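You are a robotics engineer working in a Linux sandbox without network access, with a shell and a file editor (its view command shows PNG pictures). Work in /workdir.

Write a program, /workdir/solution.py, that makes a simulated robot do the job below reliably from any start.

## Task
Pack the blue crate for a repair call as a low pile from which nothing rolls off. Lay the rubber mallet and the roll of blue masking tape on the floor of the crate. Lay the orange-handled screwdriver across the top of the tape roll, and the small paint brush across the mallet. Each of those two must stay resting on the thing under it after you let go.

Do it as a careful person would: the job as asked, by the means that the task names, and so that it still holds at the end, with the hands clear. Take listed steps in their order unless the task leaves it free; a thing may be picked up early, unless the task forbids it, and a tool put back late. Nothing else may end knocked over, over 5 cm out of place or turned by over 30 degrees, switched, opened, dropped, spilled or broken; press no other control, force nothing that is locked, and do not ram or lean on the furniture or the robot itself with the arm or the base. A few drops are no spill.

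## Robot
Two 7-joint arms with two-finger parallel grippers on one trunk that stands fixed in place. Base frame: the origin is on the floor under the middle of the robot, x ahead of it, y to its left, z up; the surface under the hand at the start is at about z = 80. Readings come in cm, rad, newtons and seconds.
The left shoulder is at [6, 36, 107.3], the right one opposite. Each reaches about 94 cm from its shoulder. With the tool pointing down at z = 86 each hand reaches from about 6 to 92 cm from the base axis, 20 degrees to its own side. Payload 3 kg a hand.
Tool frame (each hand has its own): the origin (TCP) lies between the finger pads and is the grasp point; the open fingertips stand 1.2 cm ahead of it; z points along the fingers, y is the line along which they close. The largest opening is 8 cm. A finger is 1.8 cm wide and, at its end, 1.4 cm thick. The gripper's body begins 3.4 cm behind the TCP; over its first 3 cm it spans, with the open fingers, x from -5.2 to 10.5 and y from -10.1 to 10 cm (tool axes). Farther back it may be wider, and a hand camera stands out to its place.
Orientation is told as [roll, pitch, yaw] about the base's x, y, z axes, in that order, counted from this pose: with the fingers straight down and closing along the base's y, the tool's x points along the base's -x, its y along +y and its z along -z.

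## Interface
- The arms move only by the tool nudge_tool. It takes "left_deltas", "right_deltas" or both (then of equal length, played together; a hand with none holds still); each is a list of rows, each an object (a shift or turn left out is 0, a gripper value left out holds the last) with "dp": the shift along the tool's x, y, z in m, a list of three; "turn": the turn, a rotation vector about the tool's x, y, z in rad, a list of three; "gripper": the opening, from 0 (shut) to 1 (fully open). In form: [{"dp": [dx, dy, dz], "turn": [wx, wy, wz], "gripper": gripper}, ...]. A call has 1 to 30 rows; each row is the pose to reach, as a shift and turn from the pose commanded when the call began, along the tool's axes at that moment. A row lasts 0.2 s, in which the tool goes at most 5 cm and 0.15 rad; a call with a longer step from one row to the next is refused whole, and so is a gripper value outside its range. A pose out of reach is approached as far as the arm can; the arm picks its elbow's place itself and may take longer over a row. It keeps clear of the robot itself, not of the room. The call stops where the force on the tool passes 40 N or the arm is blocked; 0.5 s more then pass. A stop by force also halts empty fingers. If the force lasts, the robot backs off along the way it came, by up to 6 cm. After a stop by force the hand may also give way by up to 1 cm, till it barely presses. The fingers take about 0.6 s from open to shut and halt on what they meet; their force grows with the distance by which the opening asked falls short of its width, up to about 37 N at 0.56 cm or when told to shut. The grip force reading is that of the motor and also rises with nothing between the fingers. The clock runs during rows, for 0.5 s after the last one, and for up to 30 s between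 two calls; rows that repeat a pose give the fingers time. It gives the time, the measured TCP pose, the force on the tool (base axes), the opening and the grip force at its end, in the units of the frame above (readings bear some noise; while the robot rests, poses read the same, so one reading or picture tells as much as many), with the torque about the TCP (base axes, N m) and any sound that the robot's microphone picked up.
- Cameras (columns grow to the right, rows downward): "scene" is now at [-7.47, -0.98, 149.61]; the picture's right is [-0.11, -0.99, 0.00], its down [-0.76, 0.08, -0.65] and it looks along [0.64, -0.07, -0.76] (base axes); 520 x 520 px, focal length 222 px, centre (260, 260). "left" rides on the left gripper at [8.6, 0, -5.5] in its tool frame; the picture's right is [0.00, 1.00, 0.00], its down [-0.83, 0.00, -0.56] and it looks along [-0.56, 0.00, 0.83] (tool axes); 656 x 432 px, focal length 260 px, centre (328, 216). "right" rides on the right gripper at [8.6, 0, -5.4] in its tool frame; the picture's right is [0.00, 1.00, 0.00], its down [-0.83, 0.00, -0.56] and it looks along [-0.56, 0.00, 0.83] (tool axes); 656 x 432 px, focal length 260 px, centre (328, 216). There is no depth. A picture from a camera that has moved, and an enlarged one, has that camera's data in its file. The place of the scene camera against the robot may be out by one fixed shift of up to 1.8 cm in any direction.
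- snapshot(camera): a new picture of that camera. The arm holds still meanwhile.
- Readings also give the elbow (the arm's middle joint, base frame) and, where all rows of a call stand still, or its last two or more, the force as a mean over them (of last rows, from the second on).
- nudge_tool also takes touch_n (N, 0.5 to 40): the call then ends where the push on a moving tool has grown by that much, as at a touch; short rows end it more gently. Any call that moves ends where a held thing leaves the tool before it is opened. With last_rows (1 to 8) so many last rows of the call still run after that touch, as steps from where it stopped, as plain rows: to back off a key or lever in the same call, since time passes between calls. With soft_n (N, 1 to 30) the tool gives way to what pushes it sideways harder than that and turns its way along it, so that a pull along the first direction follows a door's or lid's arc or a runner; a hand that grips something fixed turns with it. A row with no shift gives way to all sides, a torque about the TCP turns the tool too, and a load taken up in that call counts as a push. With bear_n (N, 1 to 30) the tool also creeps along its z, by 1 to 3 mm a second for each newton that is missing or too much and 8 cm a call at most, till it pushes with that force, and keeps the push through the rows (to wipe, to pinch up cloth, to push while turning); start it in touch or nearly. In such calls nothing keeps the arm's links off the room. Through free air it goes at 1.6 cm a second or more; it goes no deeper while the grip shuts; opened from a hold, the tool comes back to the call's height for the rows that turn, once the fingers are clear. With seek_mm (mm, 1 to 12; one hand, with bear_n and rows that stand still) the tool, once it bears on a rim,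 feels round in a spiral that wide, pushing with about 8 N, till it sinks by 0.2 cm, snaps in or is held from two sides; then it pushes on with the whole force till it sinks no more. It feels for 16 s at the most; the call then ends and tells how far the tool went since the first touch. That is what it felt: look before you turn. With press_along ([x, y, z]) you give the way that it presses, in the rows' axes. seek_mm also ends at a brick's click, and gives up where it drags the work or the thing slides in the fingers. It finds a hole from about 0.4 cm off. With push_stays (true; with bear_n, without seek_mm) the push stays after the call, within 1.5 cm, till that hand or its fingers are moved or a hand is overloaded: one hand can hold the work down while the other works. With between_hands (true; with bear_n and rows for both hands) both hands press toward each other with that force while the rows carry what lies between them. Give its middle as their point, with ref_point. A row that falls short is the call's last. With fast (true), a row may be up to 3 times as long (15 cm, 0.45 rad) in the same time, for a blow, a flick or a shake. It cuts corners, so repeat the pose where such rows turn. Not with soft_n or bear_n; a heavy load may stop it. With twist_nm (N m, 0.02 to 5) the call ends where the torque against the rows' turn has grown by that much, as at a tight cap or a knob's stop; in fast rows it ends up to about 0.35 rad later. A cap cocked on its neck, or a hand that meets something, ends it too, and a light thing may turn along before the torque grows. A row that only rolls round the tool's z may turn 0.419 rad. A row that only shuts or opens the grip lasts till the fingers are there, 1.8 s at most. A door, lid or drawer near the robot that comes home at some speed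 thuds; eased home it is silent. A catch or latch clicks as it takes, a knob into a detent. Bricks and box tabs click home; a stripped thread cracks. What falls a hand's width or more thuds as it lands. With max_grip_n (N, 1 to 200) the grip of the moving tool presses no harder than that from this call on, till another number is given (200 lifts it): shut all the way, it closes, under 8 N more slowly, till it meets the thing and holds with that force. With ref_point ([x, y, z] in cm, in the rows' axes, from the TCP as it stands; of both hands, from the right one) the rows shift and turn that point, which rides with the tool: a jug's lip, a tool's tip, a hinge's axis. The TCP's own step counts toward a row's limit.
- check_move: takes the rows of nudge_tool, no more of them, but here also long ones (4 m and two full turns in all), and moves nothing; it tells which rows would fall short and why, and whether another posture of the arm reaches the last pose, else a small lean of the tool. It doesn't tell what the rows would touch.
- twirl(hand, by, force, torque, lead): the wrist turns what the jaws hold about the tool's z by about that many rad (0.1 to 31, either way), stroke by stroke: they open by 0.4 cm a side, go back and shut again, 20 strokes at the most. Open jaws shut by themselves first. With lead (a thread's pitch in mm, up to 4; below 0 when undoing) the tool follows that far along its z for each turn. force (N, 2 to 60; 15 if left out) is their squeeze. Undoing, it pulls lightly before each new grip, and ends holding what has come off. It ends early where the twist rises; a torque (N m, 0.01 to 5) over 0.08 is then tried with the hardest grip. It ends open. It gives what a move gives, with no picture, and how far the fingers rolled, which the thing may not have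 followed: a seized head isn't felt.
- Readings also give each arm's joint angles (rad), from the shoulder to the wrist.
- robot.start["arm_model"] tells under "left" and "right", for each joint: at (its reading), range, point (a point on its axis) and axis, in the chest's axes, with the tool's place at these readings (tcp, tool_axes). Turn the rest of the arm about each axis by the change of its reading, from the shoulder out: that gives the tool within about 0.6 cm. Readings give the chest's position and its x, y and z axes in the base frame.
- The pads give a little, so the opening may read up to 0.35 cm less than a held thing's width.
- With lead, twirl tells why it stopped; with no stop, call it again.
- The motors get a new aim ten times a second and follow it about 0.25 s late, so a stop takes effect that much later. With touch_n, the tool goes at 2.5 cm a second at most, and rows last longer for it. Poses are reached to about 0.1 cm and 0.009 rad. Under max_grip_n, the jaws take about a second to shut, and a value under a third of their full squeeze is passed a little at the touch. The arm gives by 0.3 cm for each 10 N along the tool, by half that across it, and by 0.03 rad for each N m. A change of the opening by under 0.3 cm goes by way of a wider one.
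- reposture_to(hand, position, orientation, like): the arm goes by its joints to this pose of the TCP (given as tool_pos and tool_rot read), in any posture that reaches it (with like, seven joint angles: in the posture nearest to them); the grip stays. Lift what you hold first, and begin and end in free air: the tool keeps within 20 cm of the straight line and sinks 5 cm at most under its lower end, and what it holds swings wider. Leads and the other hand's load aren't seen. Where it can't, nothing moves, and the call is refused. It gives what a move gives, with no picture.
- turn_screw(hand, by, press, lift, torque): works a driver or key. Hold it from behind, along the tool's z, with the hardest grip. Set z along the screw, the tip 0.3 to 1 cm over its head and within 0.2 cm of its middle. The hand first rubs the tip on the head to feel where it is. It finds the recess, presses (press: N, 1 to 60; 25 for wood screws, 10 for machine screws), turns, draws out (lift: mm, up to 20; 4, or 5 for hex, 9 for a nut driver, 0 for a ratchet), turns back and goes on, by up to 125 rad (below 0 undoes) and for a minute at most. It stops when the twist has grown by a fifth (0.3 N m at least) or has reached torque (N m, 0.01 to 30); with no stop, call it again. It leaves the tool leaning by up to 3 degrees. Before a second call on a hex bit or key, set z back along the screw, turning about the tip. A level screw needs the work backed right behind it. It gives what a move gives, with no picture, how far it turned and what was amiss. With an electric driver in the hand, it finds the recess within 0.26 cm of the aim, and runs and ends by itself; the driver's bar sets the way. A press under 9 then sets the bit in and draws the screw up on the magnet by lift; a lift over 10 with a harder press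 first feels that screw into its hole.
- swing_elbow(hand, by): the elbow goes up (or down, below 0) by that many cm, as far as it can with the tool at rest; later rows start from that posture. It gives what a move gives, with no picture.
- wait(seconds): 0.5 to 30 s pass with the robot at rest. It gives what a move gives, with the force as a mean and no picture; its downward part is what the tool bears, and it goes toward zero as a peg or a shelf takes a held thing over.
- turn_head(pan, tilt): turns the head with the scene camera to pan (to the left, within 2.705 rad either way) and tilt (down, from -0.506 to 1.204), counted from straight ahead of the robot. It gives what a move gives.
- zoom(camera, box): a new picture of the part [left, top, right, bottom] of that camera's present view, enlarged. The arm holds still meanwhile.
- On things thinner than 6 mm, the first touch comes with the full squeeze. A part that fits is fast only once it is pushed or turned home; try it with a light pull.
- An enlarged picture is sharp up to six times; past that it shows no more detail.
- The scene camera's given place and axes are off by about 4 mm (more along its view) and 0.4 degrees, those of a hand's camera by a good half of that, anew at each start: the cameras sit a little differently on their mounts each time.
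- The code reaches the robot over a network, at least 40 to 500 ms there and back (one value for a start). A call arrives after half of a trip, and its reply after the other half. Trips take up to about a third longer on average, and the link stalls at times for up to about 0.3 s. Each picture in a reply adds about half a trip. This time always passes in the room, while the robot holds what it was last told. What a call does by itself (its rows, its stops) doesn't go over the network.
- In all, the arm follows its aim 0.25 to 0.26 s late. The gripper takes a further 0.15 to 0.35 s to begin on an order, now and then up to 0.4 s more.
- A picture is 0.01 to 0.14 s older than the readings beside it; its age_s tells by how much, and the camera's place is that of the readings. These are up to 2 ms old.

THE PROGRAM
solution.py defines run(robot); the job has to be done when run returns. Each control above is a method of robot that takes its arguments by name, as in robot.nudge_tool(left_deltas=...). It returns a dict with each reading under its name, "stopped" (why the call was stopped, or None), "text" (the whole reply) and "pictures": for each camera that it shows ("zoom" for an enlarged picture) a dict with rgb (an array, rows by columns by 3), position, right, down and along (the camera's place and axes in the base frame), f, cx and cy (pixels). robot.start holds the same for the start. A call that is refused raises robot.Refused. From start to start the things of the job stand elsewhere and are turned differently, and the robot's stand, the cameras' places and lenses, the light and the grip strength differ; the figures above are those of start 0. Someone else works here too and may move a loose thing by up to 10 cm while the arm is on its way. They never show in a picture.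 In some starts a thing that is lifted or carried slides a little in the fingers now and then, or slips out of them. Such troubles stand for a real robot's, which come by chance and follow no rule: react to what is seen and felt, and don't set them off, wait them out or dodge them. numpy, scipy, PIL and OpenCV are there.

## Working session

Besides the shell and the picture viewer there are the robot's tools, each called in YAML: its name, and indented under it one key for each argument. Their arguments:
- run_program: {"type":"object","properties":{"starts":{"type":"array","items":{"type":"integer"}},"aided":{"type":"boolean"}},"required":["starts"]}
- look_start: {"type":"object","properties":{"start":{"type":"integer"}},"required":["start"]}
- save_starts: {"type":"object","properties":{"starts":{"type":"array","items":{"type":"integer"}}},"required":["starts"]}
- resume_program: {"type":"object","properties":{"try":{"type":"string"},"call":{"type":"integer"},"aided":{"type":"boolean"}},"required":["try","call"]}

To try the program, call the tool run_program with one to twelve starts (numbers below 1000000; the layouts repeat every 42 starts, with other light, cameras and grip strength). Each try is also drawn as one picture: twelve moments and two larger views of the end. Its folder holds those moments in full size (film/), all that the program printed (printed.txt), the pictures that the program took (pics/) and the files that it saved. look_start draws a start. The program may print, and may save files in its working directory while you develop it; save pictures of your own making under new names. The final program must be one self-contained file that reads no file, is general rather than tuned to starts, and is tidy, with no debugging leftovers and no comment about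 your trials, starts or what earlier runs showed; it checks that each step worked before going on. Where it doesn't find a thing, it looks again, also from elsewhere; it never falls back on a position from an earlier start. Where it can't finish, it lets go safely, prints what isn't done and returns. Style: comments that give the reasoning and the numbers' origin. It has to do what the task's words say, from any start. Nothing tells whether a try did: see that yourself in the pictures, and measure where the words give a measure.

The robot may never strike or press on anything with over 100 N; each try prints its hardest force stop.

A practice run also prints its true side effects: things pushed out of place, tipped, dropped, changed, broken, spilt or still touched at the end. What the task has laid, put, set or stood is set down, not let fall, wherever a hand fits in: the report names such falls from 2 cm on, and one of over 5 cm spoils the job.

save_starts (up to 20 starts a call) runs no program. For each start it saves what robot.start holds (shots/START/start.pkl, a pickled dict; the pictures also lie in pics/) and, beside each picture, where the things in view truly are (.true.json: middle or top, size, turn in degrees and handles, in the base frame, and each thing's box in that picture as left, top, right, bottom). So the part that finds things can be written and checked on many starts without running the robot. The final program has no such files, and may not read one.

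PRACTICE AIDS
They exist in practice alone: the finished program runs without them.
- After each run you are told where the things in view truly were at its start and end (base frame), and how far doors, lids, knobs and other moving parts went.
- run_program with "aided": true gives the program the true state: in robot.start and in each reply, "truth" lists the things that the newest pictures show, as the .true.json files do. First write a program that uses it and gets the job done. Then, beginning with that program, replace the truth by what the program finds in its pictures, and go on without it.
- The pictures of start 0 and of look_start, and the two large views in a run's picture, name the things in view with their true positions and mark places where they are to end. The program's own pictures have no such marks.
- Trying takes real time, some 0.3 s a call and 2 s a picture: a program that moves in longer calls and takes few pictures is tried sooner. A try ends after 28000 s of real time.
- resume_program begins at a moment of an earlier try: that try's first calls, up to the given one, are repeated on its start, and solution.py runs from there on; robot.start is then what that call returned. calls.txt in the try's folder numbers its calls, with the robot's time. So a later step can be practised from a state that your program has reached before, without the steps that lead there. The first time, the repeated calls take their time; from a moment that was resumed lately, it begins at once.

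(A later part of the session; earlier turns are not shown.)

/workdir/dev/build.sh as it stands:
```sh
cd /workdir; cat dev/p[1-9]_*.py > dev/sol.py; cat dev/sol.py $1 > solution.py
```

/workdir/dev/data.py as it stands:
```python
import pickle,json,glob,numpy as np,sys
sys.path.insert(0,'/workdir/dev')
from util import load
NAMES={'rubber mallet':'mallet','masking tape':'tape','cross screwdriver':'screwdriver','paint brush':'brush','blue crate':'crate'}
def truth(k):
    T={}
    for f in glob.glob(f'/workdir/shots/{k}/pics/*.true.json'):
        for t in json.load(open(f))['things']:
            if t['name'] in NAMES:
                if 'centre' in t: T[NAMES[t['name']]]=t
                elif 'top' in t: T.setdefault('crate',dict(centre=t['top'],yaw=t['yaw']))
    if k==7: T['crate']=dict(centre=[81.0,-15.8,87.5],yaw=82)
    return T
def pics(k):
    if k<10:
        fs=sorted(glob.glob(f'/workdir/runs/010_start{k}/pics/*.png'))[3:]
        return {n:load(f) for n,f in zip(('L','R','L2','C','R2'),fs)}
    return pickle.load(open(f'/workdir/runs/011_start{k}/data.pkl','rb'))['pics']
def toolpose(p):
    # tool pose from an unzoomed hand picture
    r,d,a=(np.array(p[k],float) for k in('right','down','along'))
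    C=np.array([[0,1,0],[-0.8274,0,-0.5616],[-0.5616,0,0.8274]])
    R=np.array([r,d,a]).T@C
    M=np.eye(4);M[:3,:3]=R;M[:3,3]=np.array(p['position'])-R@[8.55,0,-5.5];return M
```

```bash
cd /workdir
head -150 runs/012_start11/log.txt | cut -c1-190; tail -1 runs/012_start11/log.txt
```

```text
[9 14s]  crate (71.15,-5.71,80.60 y70.0 p-0.0 r0.0) ERR s0.05 l0.18 y0.0 tz87.5 tilt0
[9 14s]  see mallet True q0.74/1.00 n9 (82.67,26.73,82.14 y-179.7 p-2.8 r-0.1) ERR s-0.07 l-0.43 y0.3 tz82.9 tilt0
[9 14s]  see tape True q0.98/1.00 n9 (68.18,39.83,81.29 y-78.5 p0.4 r0.7) ERR s-0.43 l-0.01 y0.0 tz81.2 tilt0
[9 14s]  see screwdriver True q0.65/1.00 n9 (85.59,-43.65,81.33 y42.0 p2.2 r0.0) ERR s0.04 l-0.24 y0.0 tz81.5 tilt0
[9 14s]  see brush True q0.88/1.00 n9 (62.23,-46.46,80.61 y170.5 p0.3 r0.4) ERR s-0.53 l-0.03 y0.5 tz80.6 tilt0
[9 14s] ADVANCE mallet
[10 30s] PICK mallet left c1.4 o5.0 tilt7 (76.49,26.69,82.73 y-179.7 p0.3 r6.8) at [6.2 0.  0.3] stop None
[14 40s]  see mallet True q0.90/0.72 n1 (82.39,25.97,82.23 y-179.8 p-2.2 r-0.2) ERR s0.21 l0.33 y0.2 tz82.9 tilt0
[14 40s]  crate (70.61,-5.73,80.60 y70.0 p-0.0 r0.0) 
[17 46s]  see mallet True q0.74/0.70 n4 (77.10,24.81,82.19 y-179.8 p-2.5 r-0.2) ERR s0.50 l0.29 y0.2 tz82.9 tilt0
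[17 46s] SETBACK the mallet lies elsewhere now
[19 51s] ADVANCE mallet
[19 51s] PICK mallet left c5.8 o8.0 tilt15 (69.56,26.86,82.58 y-179.7 p-13.2 r6.5) at [7.5 0.  0.3] stop None
[22 55s]  see mallet True q0.90/0.57 n1 (77.40,24.72,82.19 y-179.6 p-2.3 r-0.1) ERR s0.20 l0.38 y0.4 tz82.9 tilt0
[22 55s]  crate (70.74,-5.67,80.60 y70.5 p-0.0 r0.0) ERR s0.15 l-0.22 y0.5 tz87.5 tilt0
[25 62s]  see mallet True q0.68/0.55 n4 (77.38,24.90,82.20 y-179.3 p-3.1 r-0.0) ERR s0.22 l0.20 y0.7 tz82.9 tilt0
[28 68s]  gripped 2.35 (-7.60,-0.07,0.85 y-1.3 p10.5 r-6.8)
[29 70s]    stop stopped in row 7 (left hand): the held thing left the tool; the commanded pose is now the measured one [69.72, 26.91, 85.59] [0.2, 0.3, -0.5]
[29 70s] SETBACK the mallet slipped out of the fingers
[31 75s] ADVANCE mallet
[31 75s] FIND mallet
[40 100s]  see mallet True q0.81/0.80 n10 (77.40,27.33,82.21 y-177.4 p-2.6 r-0.1) ERR s0.09 l-0.43 y0.6 tz82.9 tilt0
[40 100s] PICK mallet left c2.0 o5.0 tilt15 (69.92,26.99,82.85 y-177.4 p-13.2 r6.6) at [7.5 0.  0.3] stop None
[44 110s]  see mallet True q0.89/0.58 n1 (77.32,26.56,82.21 y-177.6 p-2.2 r-0.1) ERR s0.19 l0.34 y0.4 tz82.9 tilt0
[44 110s]  crate (70.74,-5.67,80.60 y70.5 p-0.0 r0.0) ERR s0.15 l-0.22 y0.5 tz87.5 tilt0
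[47 117s]  see mallet True q0.69/0.49 n1 (77.29,26.64,82.20 y-177.7 p-2.9 r-0.2) ERR s0.22 l0.26 y0.3 tz82.9 tilt0
[50 124s]  gripped 2.37 (-7.56,0.13,1.19 y-1.5 p10.8 r-6.9)
[53 128s]  held mallet (-5.98,0.37,0.87 y-1.2 p13.1 r-6.9) open2.36 ERR s1.79 l0.22 y1.0 tz99.6 tilt0
[55 134s]  crate (70.95,-6.27,80.60 y70.5 p-0.0 r0.0) ERR s0.65 l0.18 y0.5 tz87.5 tilt0
[55 134s]  held mallet (-6.12,0.35,0.78 y-1.3 p12.3 r-7.0) open2.36 ERR s1.65 l0.22 y-0.2 tz110.5 tilt3
[57 136s]  held mallet (-6.30,0.37,0.78 y-1.4 p12.2 r-7.0) open2.36 ERR s1.55 l0.22 y0.1 tz99.3 tilt2
[60 144s]  held mallet (-6.45,0.36,0.79 y-1.3 p11.8 r-7.0) open2.36 ERR s1.41 l0.20 y0.2 tz86.1 tilt2
[62 148s]    stop  [70.17, -12.67, 83.44] [0.0, 0.7, -3.0]
[62 148s]  down (74.59,-7.99,82.80 y-130.7 p-3.1 r0.0) dz-0.22
[69 159s]  crate (71.32,-5.56,80.60 y70.0 p-0.0 r0.0) ERR s-0.15 l0.28 y0.0 tz87.5 tilt0
[69 159s]  see mallet True q0.70/0.79 n1 (75.32,-6.82,82.69 y-130.0 p-3.6 r-0.1) ERR s0.08 l0.09 y-0.0 tz83.5 tilt0
[69 159s] ADVANCE tape
[69 159s] PICK tape left c0.5 o4.4 tilt1 (70.27,35.62,81.57 y-153.5 p0.8 r-0.2) at [0.  4.7 0.3] stop None
[72 166s]  see tape True q1.00/1.00 n1 (68.28,39.04,81.27 y-79.9 p-0.1 r-0.1) ERR s0.36 l0.07 y0.0 tz81.2 tilt0
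[72 166s]  crate (71.58,-6.29,80.60 y69.5 p-0.0 r0.0) 
[75 173s]  see tape True q0.99/0.85 n1 (68.21,39.09,81.26 y-79.0 p-0.1 r-0.1) ERR s0.31 l-0.00 y0.0 tz81.2 tilt0
[78 179s]  gripped 1.78 (0.05,-4.78,-0.23 y0.1 p-0.1 r-0.1)
[81 184s]  held tape (0.42,-4.67,-0.33 y0.1 p-3.6 r0.1) open1.78 ERR s0.10 l-0.34 y0.0 tz99.3 tilt0
[83 188s]  crate (70.53,-6.23,80.60 y70.0 p-0.0 r0.0) ERR s0.75 l-0.22 y0.0 tz87.5 tilt0
[83 188s]  held tape (0.35,-4.63,-0.36 y0.0 p-2.8 r0.1) open1.78 ERR s0.12 l-0.27 y0.0 tz110.2 tilt3
[85 191s]  held tape (0.35,-4.62,-0.36 y0.0 p-1.9 r-0.1) open1.78 ERR s0.17 l-0.25 y0.0 tz99.2 tilt2
[88 198s]  held tape (0.35,-4.59,-0.38 y0.0 p-1.8 r-0.1) open1.78 ERR s0.12 l-0.24 y0.0 tz84.4 tilt1
[90 202s]    stop  [69.75, -2.32, 82.22] [0.6, 0.3, -0.6]
[90 202s]  down (70.92,2.14,81.85 y160.0 p-0.0 r0.0) dz-0.03
[97 216s]  crate (71.22,-5.52,80.60 y70.0 p-0.0 r0.0) ERR s-0.15 l0.18 y0.0 tz87.5 tilt0
[97 216s]  see tape True q1.00/1.00 n4 (71.48,2.42,81.88 y-119.9 p0.6 r0.2) ERR s-0.36 l-0.08 y0.0 tz81.8 tilt0
[97 216s] ADVANCE screwdriver
[98 223s] PICK screwdriver right c0.8 o5.9 tilt8 (81.88,-46.95,81.89 y41.7 p6.8 r-4.6) at [-5.  -0.   0.4] stop None
[101 228s]  see screwdriver True q0.83/1.00 n1 (85.60,-43.33,81.29 y41.3 p2.8 r-0.0) ERR s0.27 l-0.01 y-0.7 tz81.5 tilt0
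[101 228s]  crate (71.28,-5.65,80.60 y70.0 p-0.0 r0.0) 
[104 236s]  see screwdriver True q0.89/1.00 n1 (85.45,-43.49,81.33 y41.0 p4.0 r-0.0) ERR s0.05 l-0.03 y-1.0 tz81.5 tilt0
[107 241s]  gripped 3.2 (4.89,0.01,0.04 y0.1 p-4.5 r-0.3)
[110 246s]  held screwdriver (4.68,-0.03,-0.02 y0.3 p-2.1 r-0.3) open3.19 ERR s-0.24 l-0.04 y0.1 tz99.1 tilt3
[112 252s]  crate (70.83,-6.02,80.60 y70.5 p-0.0 r0.0) ERR s0.46 l-0.02 y0.5 tz87.5 tilt0
[112 252s]  held screwdriver (4.71,-0.05,-0.03 y0.3 p-1.3 r-0.3) open3.19 ERR s-0.23 l-0.09 y-0.3 tz110.3 tilt1
[114 255s]  held screwdriver (4.69,-0.02,0.00 y0.3 p-1.9 r-0.3) open3.19 ERR s-0.23 l-0.03 y-1.0 tz99.3 tilt2
[114 255s]  below tape (71.11,1.97,81.88 y-119.9 p0.6 r0.2) ERR s0.22 l-0.06 y0.0 tz81.8 tilt0
[117 262s]  held screwdriver (4.69,0.00,0.01 y0.3 p-1.8 r-0.3) open3.19 ERR s-0.14 l-0.04 y-1.0 tz86.5 tilt2
[117 262s]  below tape (71.11,2.02,81.88 y-119.9 p0.6 r0.2) ERR s0.19 l-0.09 y0.0 tz81.8 tilt0
[119 265s]    stop  [72.65, 2.79, 84.95] [0.4, -0.5, 0.7]
[119 265s]  down (68.52,0.53,84.04 y-150.0 p4.0 r-9.1) dz0.45
[127 280s]  crate (71.32,-5.24,80.60 y70.5 p-0.0 r0.0) ERR s-0.44 l0.18 y0.5 tz87.5 tilt0
[127 280s]  see screwdriver True q0.66/1.00 n5 (68.43,0.32,84.29 y-149.6 p9.5 r-8.8) ERR s-0.12 l0.05 y-0.6 tz84.0 tilt4
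[127 280s] ADVANCE brush
[127 280s] PICK brush right c1.7 o6.1 tilt1 (59.76,-46.04,81.48 y170.5 p0.3 r0.4) at [2.5 0.  0.9] stop None
[130 288s]  see brush True q0.84/1.00 n1 (61.71,-46.40,80.63 y169.7 p-0.6 r0.0) ERR s-0.01 l-0.00 y-0.3 tz80.6 tilt0
[130 288s]  crate (71.32,-5.24,80.60 y70.5 p-0.0 r0.0) ERR s-0.44 l0.18 y0.5 tz87.5 tilt0
[133 295s]  see brush True q0.88/0.97 n1 (61.59,-46.35,80.63 y169.6 p0.2 r-0.0) ERR s0.12 l-0.03 y-0.4 tz80.6 tilt0
[136 301s]  gripped 3.47 (-2.75,0.01,-0.75 y0.3 p0.2 r0.1)
[139 306s]  held brush (-2.70,-0.02,-0.66 y0.2 p2.0 r0.1) open3.47 ERR s0.23 l0.01 y0.5 tz98.5 tilt1
[142 314s]  crate (71.36,-6.00,80.60 y70.0 p-0.0 r0.0) ERR s0.26 l0.48 y0.0 tz87.5 tilt0
[142 314s]  held brush (-2.76,0.04,-0.62 y-0.1 p1.6 r0.1) open3.47 ERR s0.21 l-0.02 y-0.3 tz109.5 tilt3
[144 317s]  held brush (-2.78,-0.06,-0.64 y-0.0 p-1.5 r0.1) open3.47 ERR s0.06 l0.01 y-0.1 tz98.6 tilt6
[144 317s]  below mallet (75.36,-6.97,82.68 y-130.3 p-3.0 r-0.1) ERR s0.16 l0.22 y-0.3 tz83.5 tilt0
[147 324s]  held brush (-2.85,-0.07,-0.69 y0.0 p-1.2 r0.0) open3.47 ERR s0.06 l-0.06 y-0.5 tz86.6 tilt3
[147 324s]  below mallet (75.29,-7.13,82.68 y-130.4 p-3.1 r-0.0) ERR s0.34 l0.27 y-0.4 tz83.5 tilt0
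[149 328s]    stop  [74.52, -11.48, 85.32] [-0.3, -0.2, 0.6]
[149 328s]  down (72.37,-9.77,84.64 y-40.4 p0.1 r-3.0) dz0.06
[150 328s]  below mallet (75.32,-7.15,82.66 y-130.2 p-3.2 r-0.0) ERR s0.33 l0.30 y-0.2 tz83.5 tilt0
[150 328s]  crossing [0.7  3.91] true [0.37 4.23] (72.26,-9.68,84.64 y-40.4 p-0.7 r-3.1)
[153 332s]    stop  [74.62, -11.62, 85.39] [-0.6, 0.5, -0.1]
[153 332s]  down (72.40,-9.80,84.64 y-40.4 p-0.7 r-3.1) dz0.07
[154 332s]  below mallet (75.30,-7.16,82.65 y-130.1 p-3.2 r0.0) ERR s0.35 l0.30 y-0.1 tz83.5 tilt0
[154 332s]  crossing [0.6  3.95] true [0.23 4.24] (72.31,-9.79,84.64 y-40.4 p-1.0 r-3.2)
[157 336s]    stop  [74.78, -11.73, 85.35] [1.0, 0.5, 2.0]
[157 336s]  down (72.37,-9.84,84.65 y-40.4 p-1.0 r-3.2) dz-0.04
[158 336s]  below mallet (75.29,-7.15,82.63 y-130.0 p-3.2 r0.0) ERR s0.35 l0.28 y-0.0 tz83.5 tilt0
[158 336s]  crossing [0.42 3.94] true [0.09 4.25] (72.44,-9.89,84.65 y-40.6 p-1.1 r-3.2)
[161 340s]    stop  [74.73, -11.56, 85.34] [-0.7, 0.3, 0.7]
[161 340s]  down (72.36,-9.83,84.64 y-40.6 p-1.1 r-3.2) dz-0.01
[168 351s]  crate (71.41,-5.28,80.60 y70.5 p-0.0 r0.0) ERR s-0.44 l0.27 y0.5 tz87.5 tilt0
[168 351s]  see brush True q0.68/0.99 n5 (72.42,-9.62,85.29 y-40.5 p14.6 r-4.8) ERR s-0.25 l0.02 y0.5 tz84.3 tilt12
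[168 351s] INSPECT
[172 358s]  crate (71.41,-5.28,80.60 y70.5 p-0.0 r0.0) ERR s-0.44 l0.27 y0.5 tz87.5 tilt0
[172 358s]  see mallet True q0.71/0.90 n4 (75.37,-6.74,82.81 y-129.8 p-0.6 r-0.0) ERR s-0.01 l0.08 y0.2 tz83.5 tilt0
[172 358s]  see tape True q0.83/1.00 n1 (71.38,2.21,81.94 y-119.8 p0.4 r-0.0) ERR s-0.14 l-0.02 y0.0 tz81.8 tilt0
[172 358s]  see screwdriver True q0.64/1.00 n5 (68.43,0.24,84.49 y-149.1 p6.6 r-9.2) ERR s-0.16 l0.17 y-0.1 tz84.0 tilt4
[172 358s]  see brush True q0.70/1.00 n5 (72.49,-9.60,85.25 y-39.7 p16.7 r-2.3) ERR s-0.21 l0.08 y1.3 tz84.3 tilt12
[172 358s] ADVANCE brush
[172 358s] PICK brush right c2.0 o6.1 tilt4 (74.54,-11.26,85.35 y-39.1 p2.9 r-2.3) at [2.5 0.  0.8] stop None
[175 365s]  see brush True q0.66/1.00 n5 (72.55,-9.74,85.26 y-40.6 p16.0 r-3.3) ERR s-0.07 l0.01 y0.4 tz84.3 tilt12
[175 365s]  crate (71.42,-5.81,80.60 y70.0 p-0.0 r0.0) ERR s0.06 l0.47 y0.0 tz87.5 tilt0
[178 371s]  see brush True q0.67/0.94 n5 (72.45,-9.66,85.00 y-40.9 p14.1 r-4.3) ERR s-0.21 l0.01 y0.1 tz84.3 tilt12
[181 377s]  gripped 3.43 (-2.47,0.05,-0.23 y0.2 p13.9 r-0.3)
[184 382s]  held brush (-2.26,-0.08,-0.50 y-0.0 p11.3 r-0.4) open3.43 ERR s-0.00 l0.02 y0.0 tz98.6 tilt12
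[186 383s]  crate (71.32,-6.10,80.60 y70.0 p-0.0 r0.0) ERR s0.36 l0.47 y0.0 tz87.5 tilt0
[186 383s]  held brush (-2.31,-0.05,-0.59 y-0.0 p10.3 r-0.5) open3.43 ERR s-0.20 l-0.03 y0.3 tz109.1 tilt6
[188 386s]  held brush (-2.18,-0.06,-0.65 y-0.2 p9.8 r-0.5) open3.43 ERR s-0.08 l-0.05 y0.0 tz98.1 tilt5
[188 386s]  below mallet (75.20,-7.09,82.82 y-129.6 p-1.1 r0.1) ERR s0.36 l0.17 y0.4 tz83.5 tilt0
[191 392s]  held brush (-2.10,-0.02,-0.69 y-0.2 p10.6 r-0.5) open3.43 ERR s0.08 l-0.05 y0.6 tz86.8 tilt5
[191 392s]  below mallet (75.13,-7.15,82.82 y-128.9 p-1.9 r0.3) ERR s0.46 l0.16 y1.1 tz83.5 tilt0
[193 396s]    stop  [73.8, -11.07, 85.83] [-0.5, 0.3, 1.6]
[193 396s]  down (72.23,-9.91,84.65 y-38.9 p-0.1 r-1.1) dz0.12
[194 396s]  below mallet (75.24,-7.31,82.82 y-129.1 p-2.2 r0.3) ERR s0.51 l0.35 y0.9 tz83.5 tilt0
[194 396s]  crossing [0.72 3.88] true [0.31 4.3 ] (72.24,-9.87,84.65 y-39.1 p-0.7 r-1.0)
[197 400s]    stop  [73.9, -11.19, 85.84] [-0.3, -0.5, 0.4]
[197 400s]  down (72.39,-10.00,84.65 y-39.1 p-0.7 r-1.0) dz0.01
[198 400s]  below mallet (75.23,-7.26,82.81 y-129.4 p-2.4 r0.4) ERR s0.47 l0.31 y0.6 tz83.5 tilt0
[198 400s]  crossing [0.55 3.95] true [0.1  4.39] (72.30,-9.97,84.65 y-39.0 p-0.9 r-1.1)
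[205 411s]  crate (71.40,-5.28,80.60 y70.5 p-0.0 r0.0) ERR s-0.44 l0.26 y0.5 tz87.5 tilt0
[205 411s]  see brush True q0.53/0.98 n5 (72.56,-9.97,85.36 y-41.7 p28.7 r-0.1) ERR s-0.76 l0.02 y1.3 tz84.3 tilt27
[205 411s] ADVANCE brush
[205 411s] PICK brush right c3.5 o6.1 tilt8 (74.50,-11.70,84.90 y-41.6 p8.1 r-0.1) at [2.5 0.  0.8] stop None
[208 416s]  see brush True q0.54/1.00 n5 (78.44,-3.41,81.19 y48.2 p0.5 r0.1) ERR s-0.93 l8.82 y91.2 tz84.3 tilt27
[208 416s] SETBACK the brush lies elsewhere now
[208 416s] ADVANCE brush
[208 416s] STROKE brush right c7.6 (80.66,-0.49,83.12 y-1.3 p-7.7 r19.0) (76.34,-4.80,83.12 y-1.3 p-7.7 r19.0)
[211 421s]  see brush True q0.56/0.99 n5 (78.62,-3.30,81.19 y47.9 p0.5 r0.2) ERR s-0.88 l9.03 y90.9 tz84.3 tilt27
[211 421s]  crate (71.46,-5.40,80.60 y70.0 p-0.0 r0.0) ERR s-0.34 l0.36 y0.0 tz87.5 tilt0
[214 428s]  see brush True q0.72/0.83 n5 (77.78,-5.25,81.20 y48.0 p0.1 r0.0) ERR s-0.16 l7.03 y91.0 tz84.3 tilt27
[216 433s]    stop  [79.97, -2.17, 84.87] [0.2, -0.6, -0.5]
[217 437s]  ended (75.81,-6.46,85.14 y-1.2 p-7.9 r19.1)
[223 445s]  crate (70.64,-6.17,80.60 y69.5 p-0.0 r0.0) ERR s-0.50 l0.39 y-0.5 tz87.5 tilt0
[223 445s]  see brush True q0.47/1.00 n5 (77.27,-4.59,81.19 y46.7 p0.2 r0.1) ERR s-1.01 l8.48 y90.7 tz84.2 tilt26
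[223 445s] ADVANCE brush
[223 445s] STROKE brush right c8.3 (78.16,-3.17,83.05 y-1.3 p-7.7 r19.0) (75.97,-5.36,83.05 y-1.3 p-7.7 r19.0)
[226 450s]  see brush True q0.58/1.00 n5 (77.49,-4.60,81.10 y47.1 p1.3 r5.4) ERR s-0.85 l8.63 y91.1 tz84.2 tilt26
[226 450s]  crate (70.60,-6.26,80.60 y69.5 p-0.0 r0.0) ERR s-0.40 l0.39 y-0.5 tz87.5 tilt0
[229 456s]  see brush True q0.71/0.91 n2 (76.63,-6.04,81.72 y42.6 p8.8 r1.1) ERR s-0.46 l7.00 y86.6 tz84.2 tilt26
[231 460s]    stop  [77.57, -4.56, 85.02] [0.1, 0.3, 0.6]
[232 463s]  ended (75.44,-6.54,85.18 y-5.0 p-8.0 r18.8)
[238 472s]  crate (70.03,-6.36,80.60 y69.5 p-0.0 r0.0) ERR s-0.52 l0.16 y-0.5 tz87.5 tilt0
[238 472s]  see brush True q0.48/1.00 n5 (77.27,-4.42,81.19 y46.9 p0.2 r0.1) ERR s-1.05 l9.11 y90.9 tz84.2 tilt26
[238 472s] ADVANCE mallet
[239 477s] PICK mallet left c2.7 o5.0 tilt19 (70.49,-13.04,83.42 y-129.5 p-13.0 r13.8) at [7.5 0.  0.3] stop None
[370 743s] END real 1216 tries {'mallet': (5, 1), 'tape': (1, 1), 'screwdriver': (1, 1), 'brush': (15, 2)}
```

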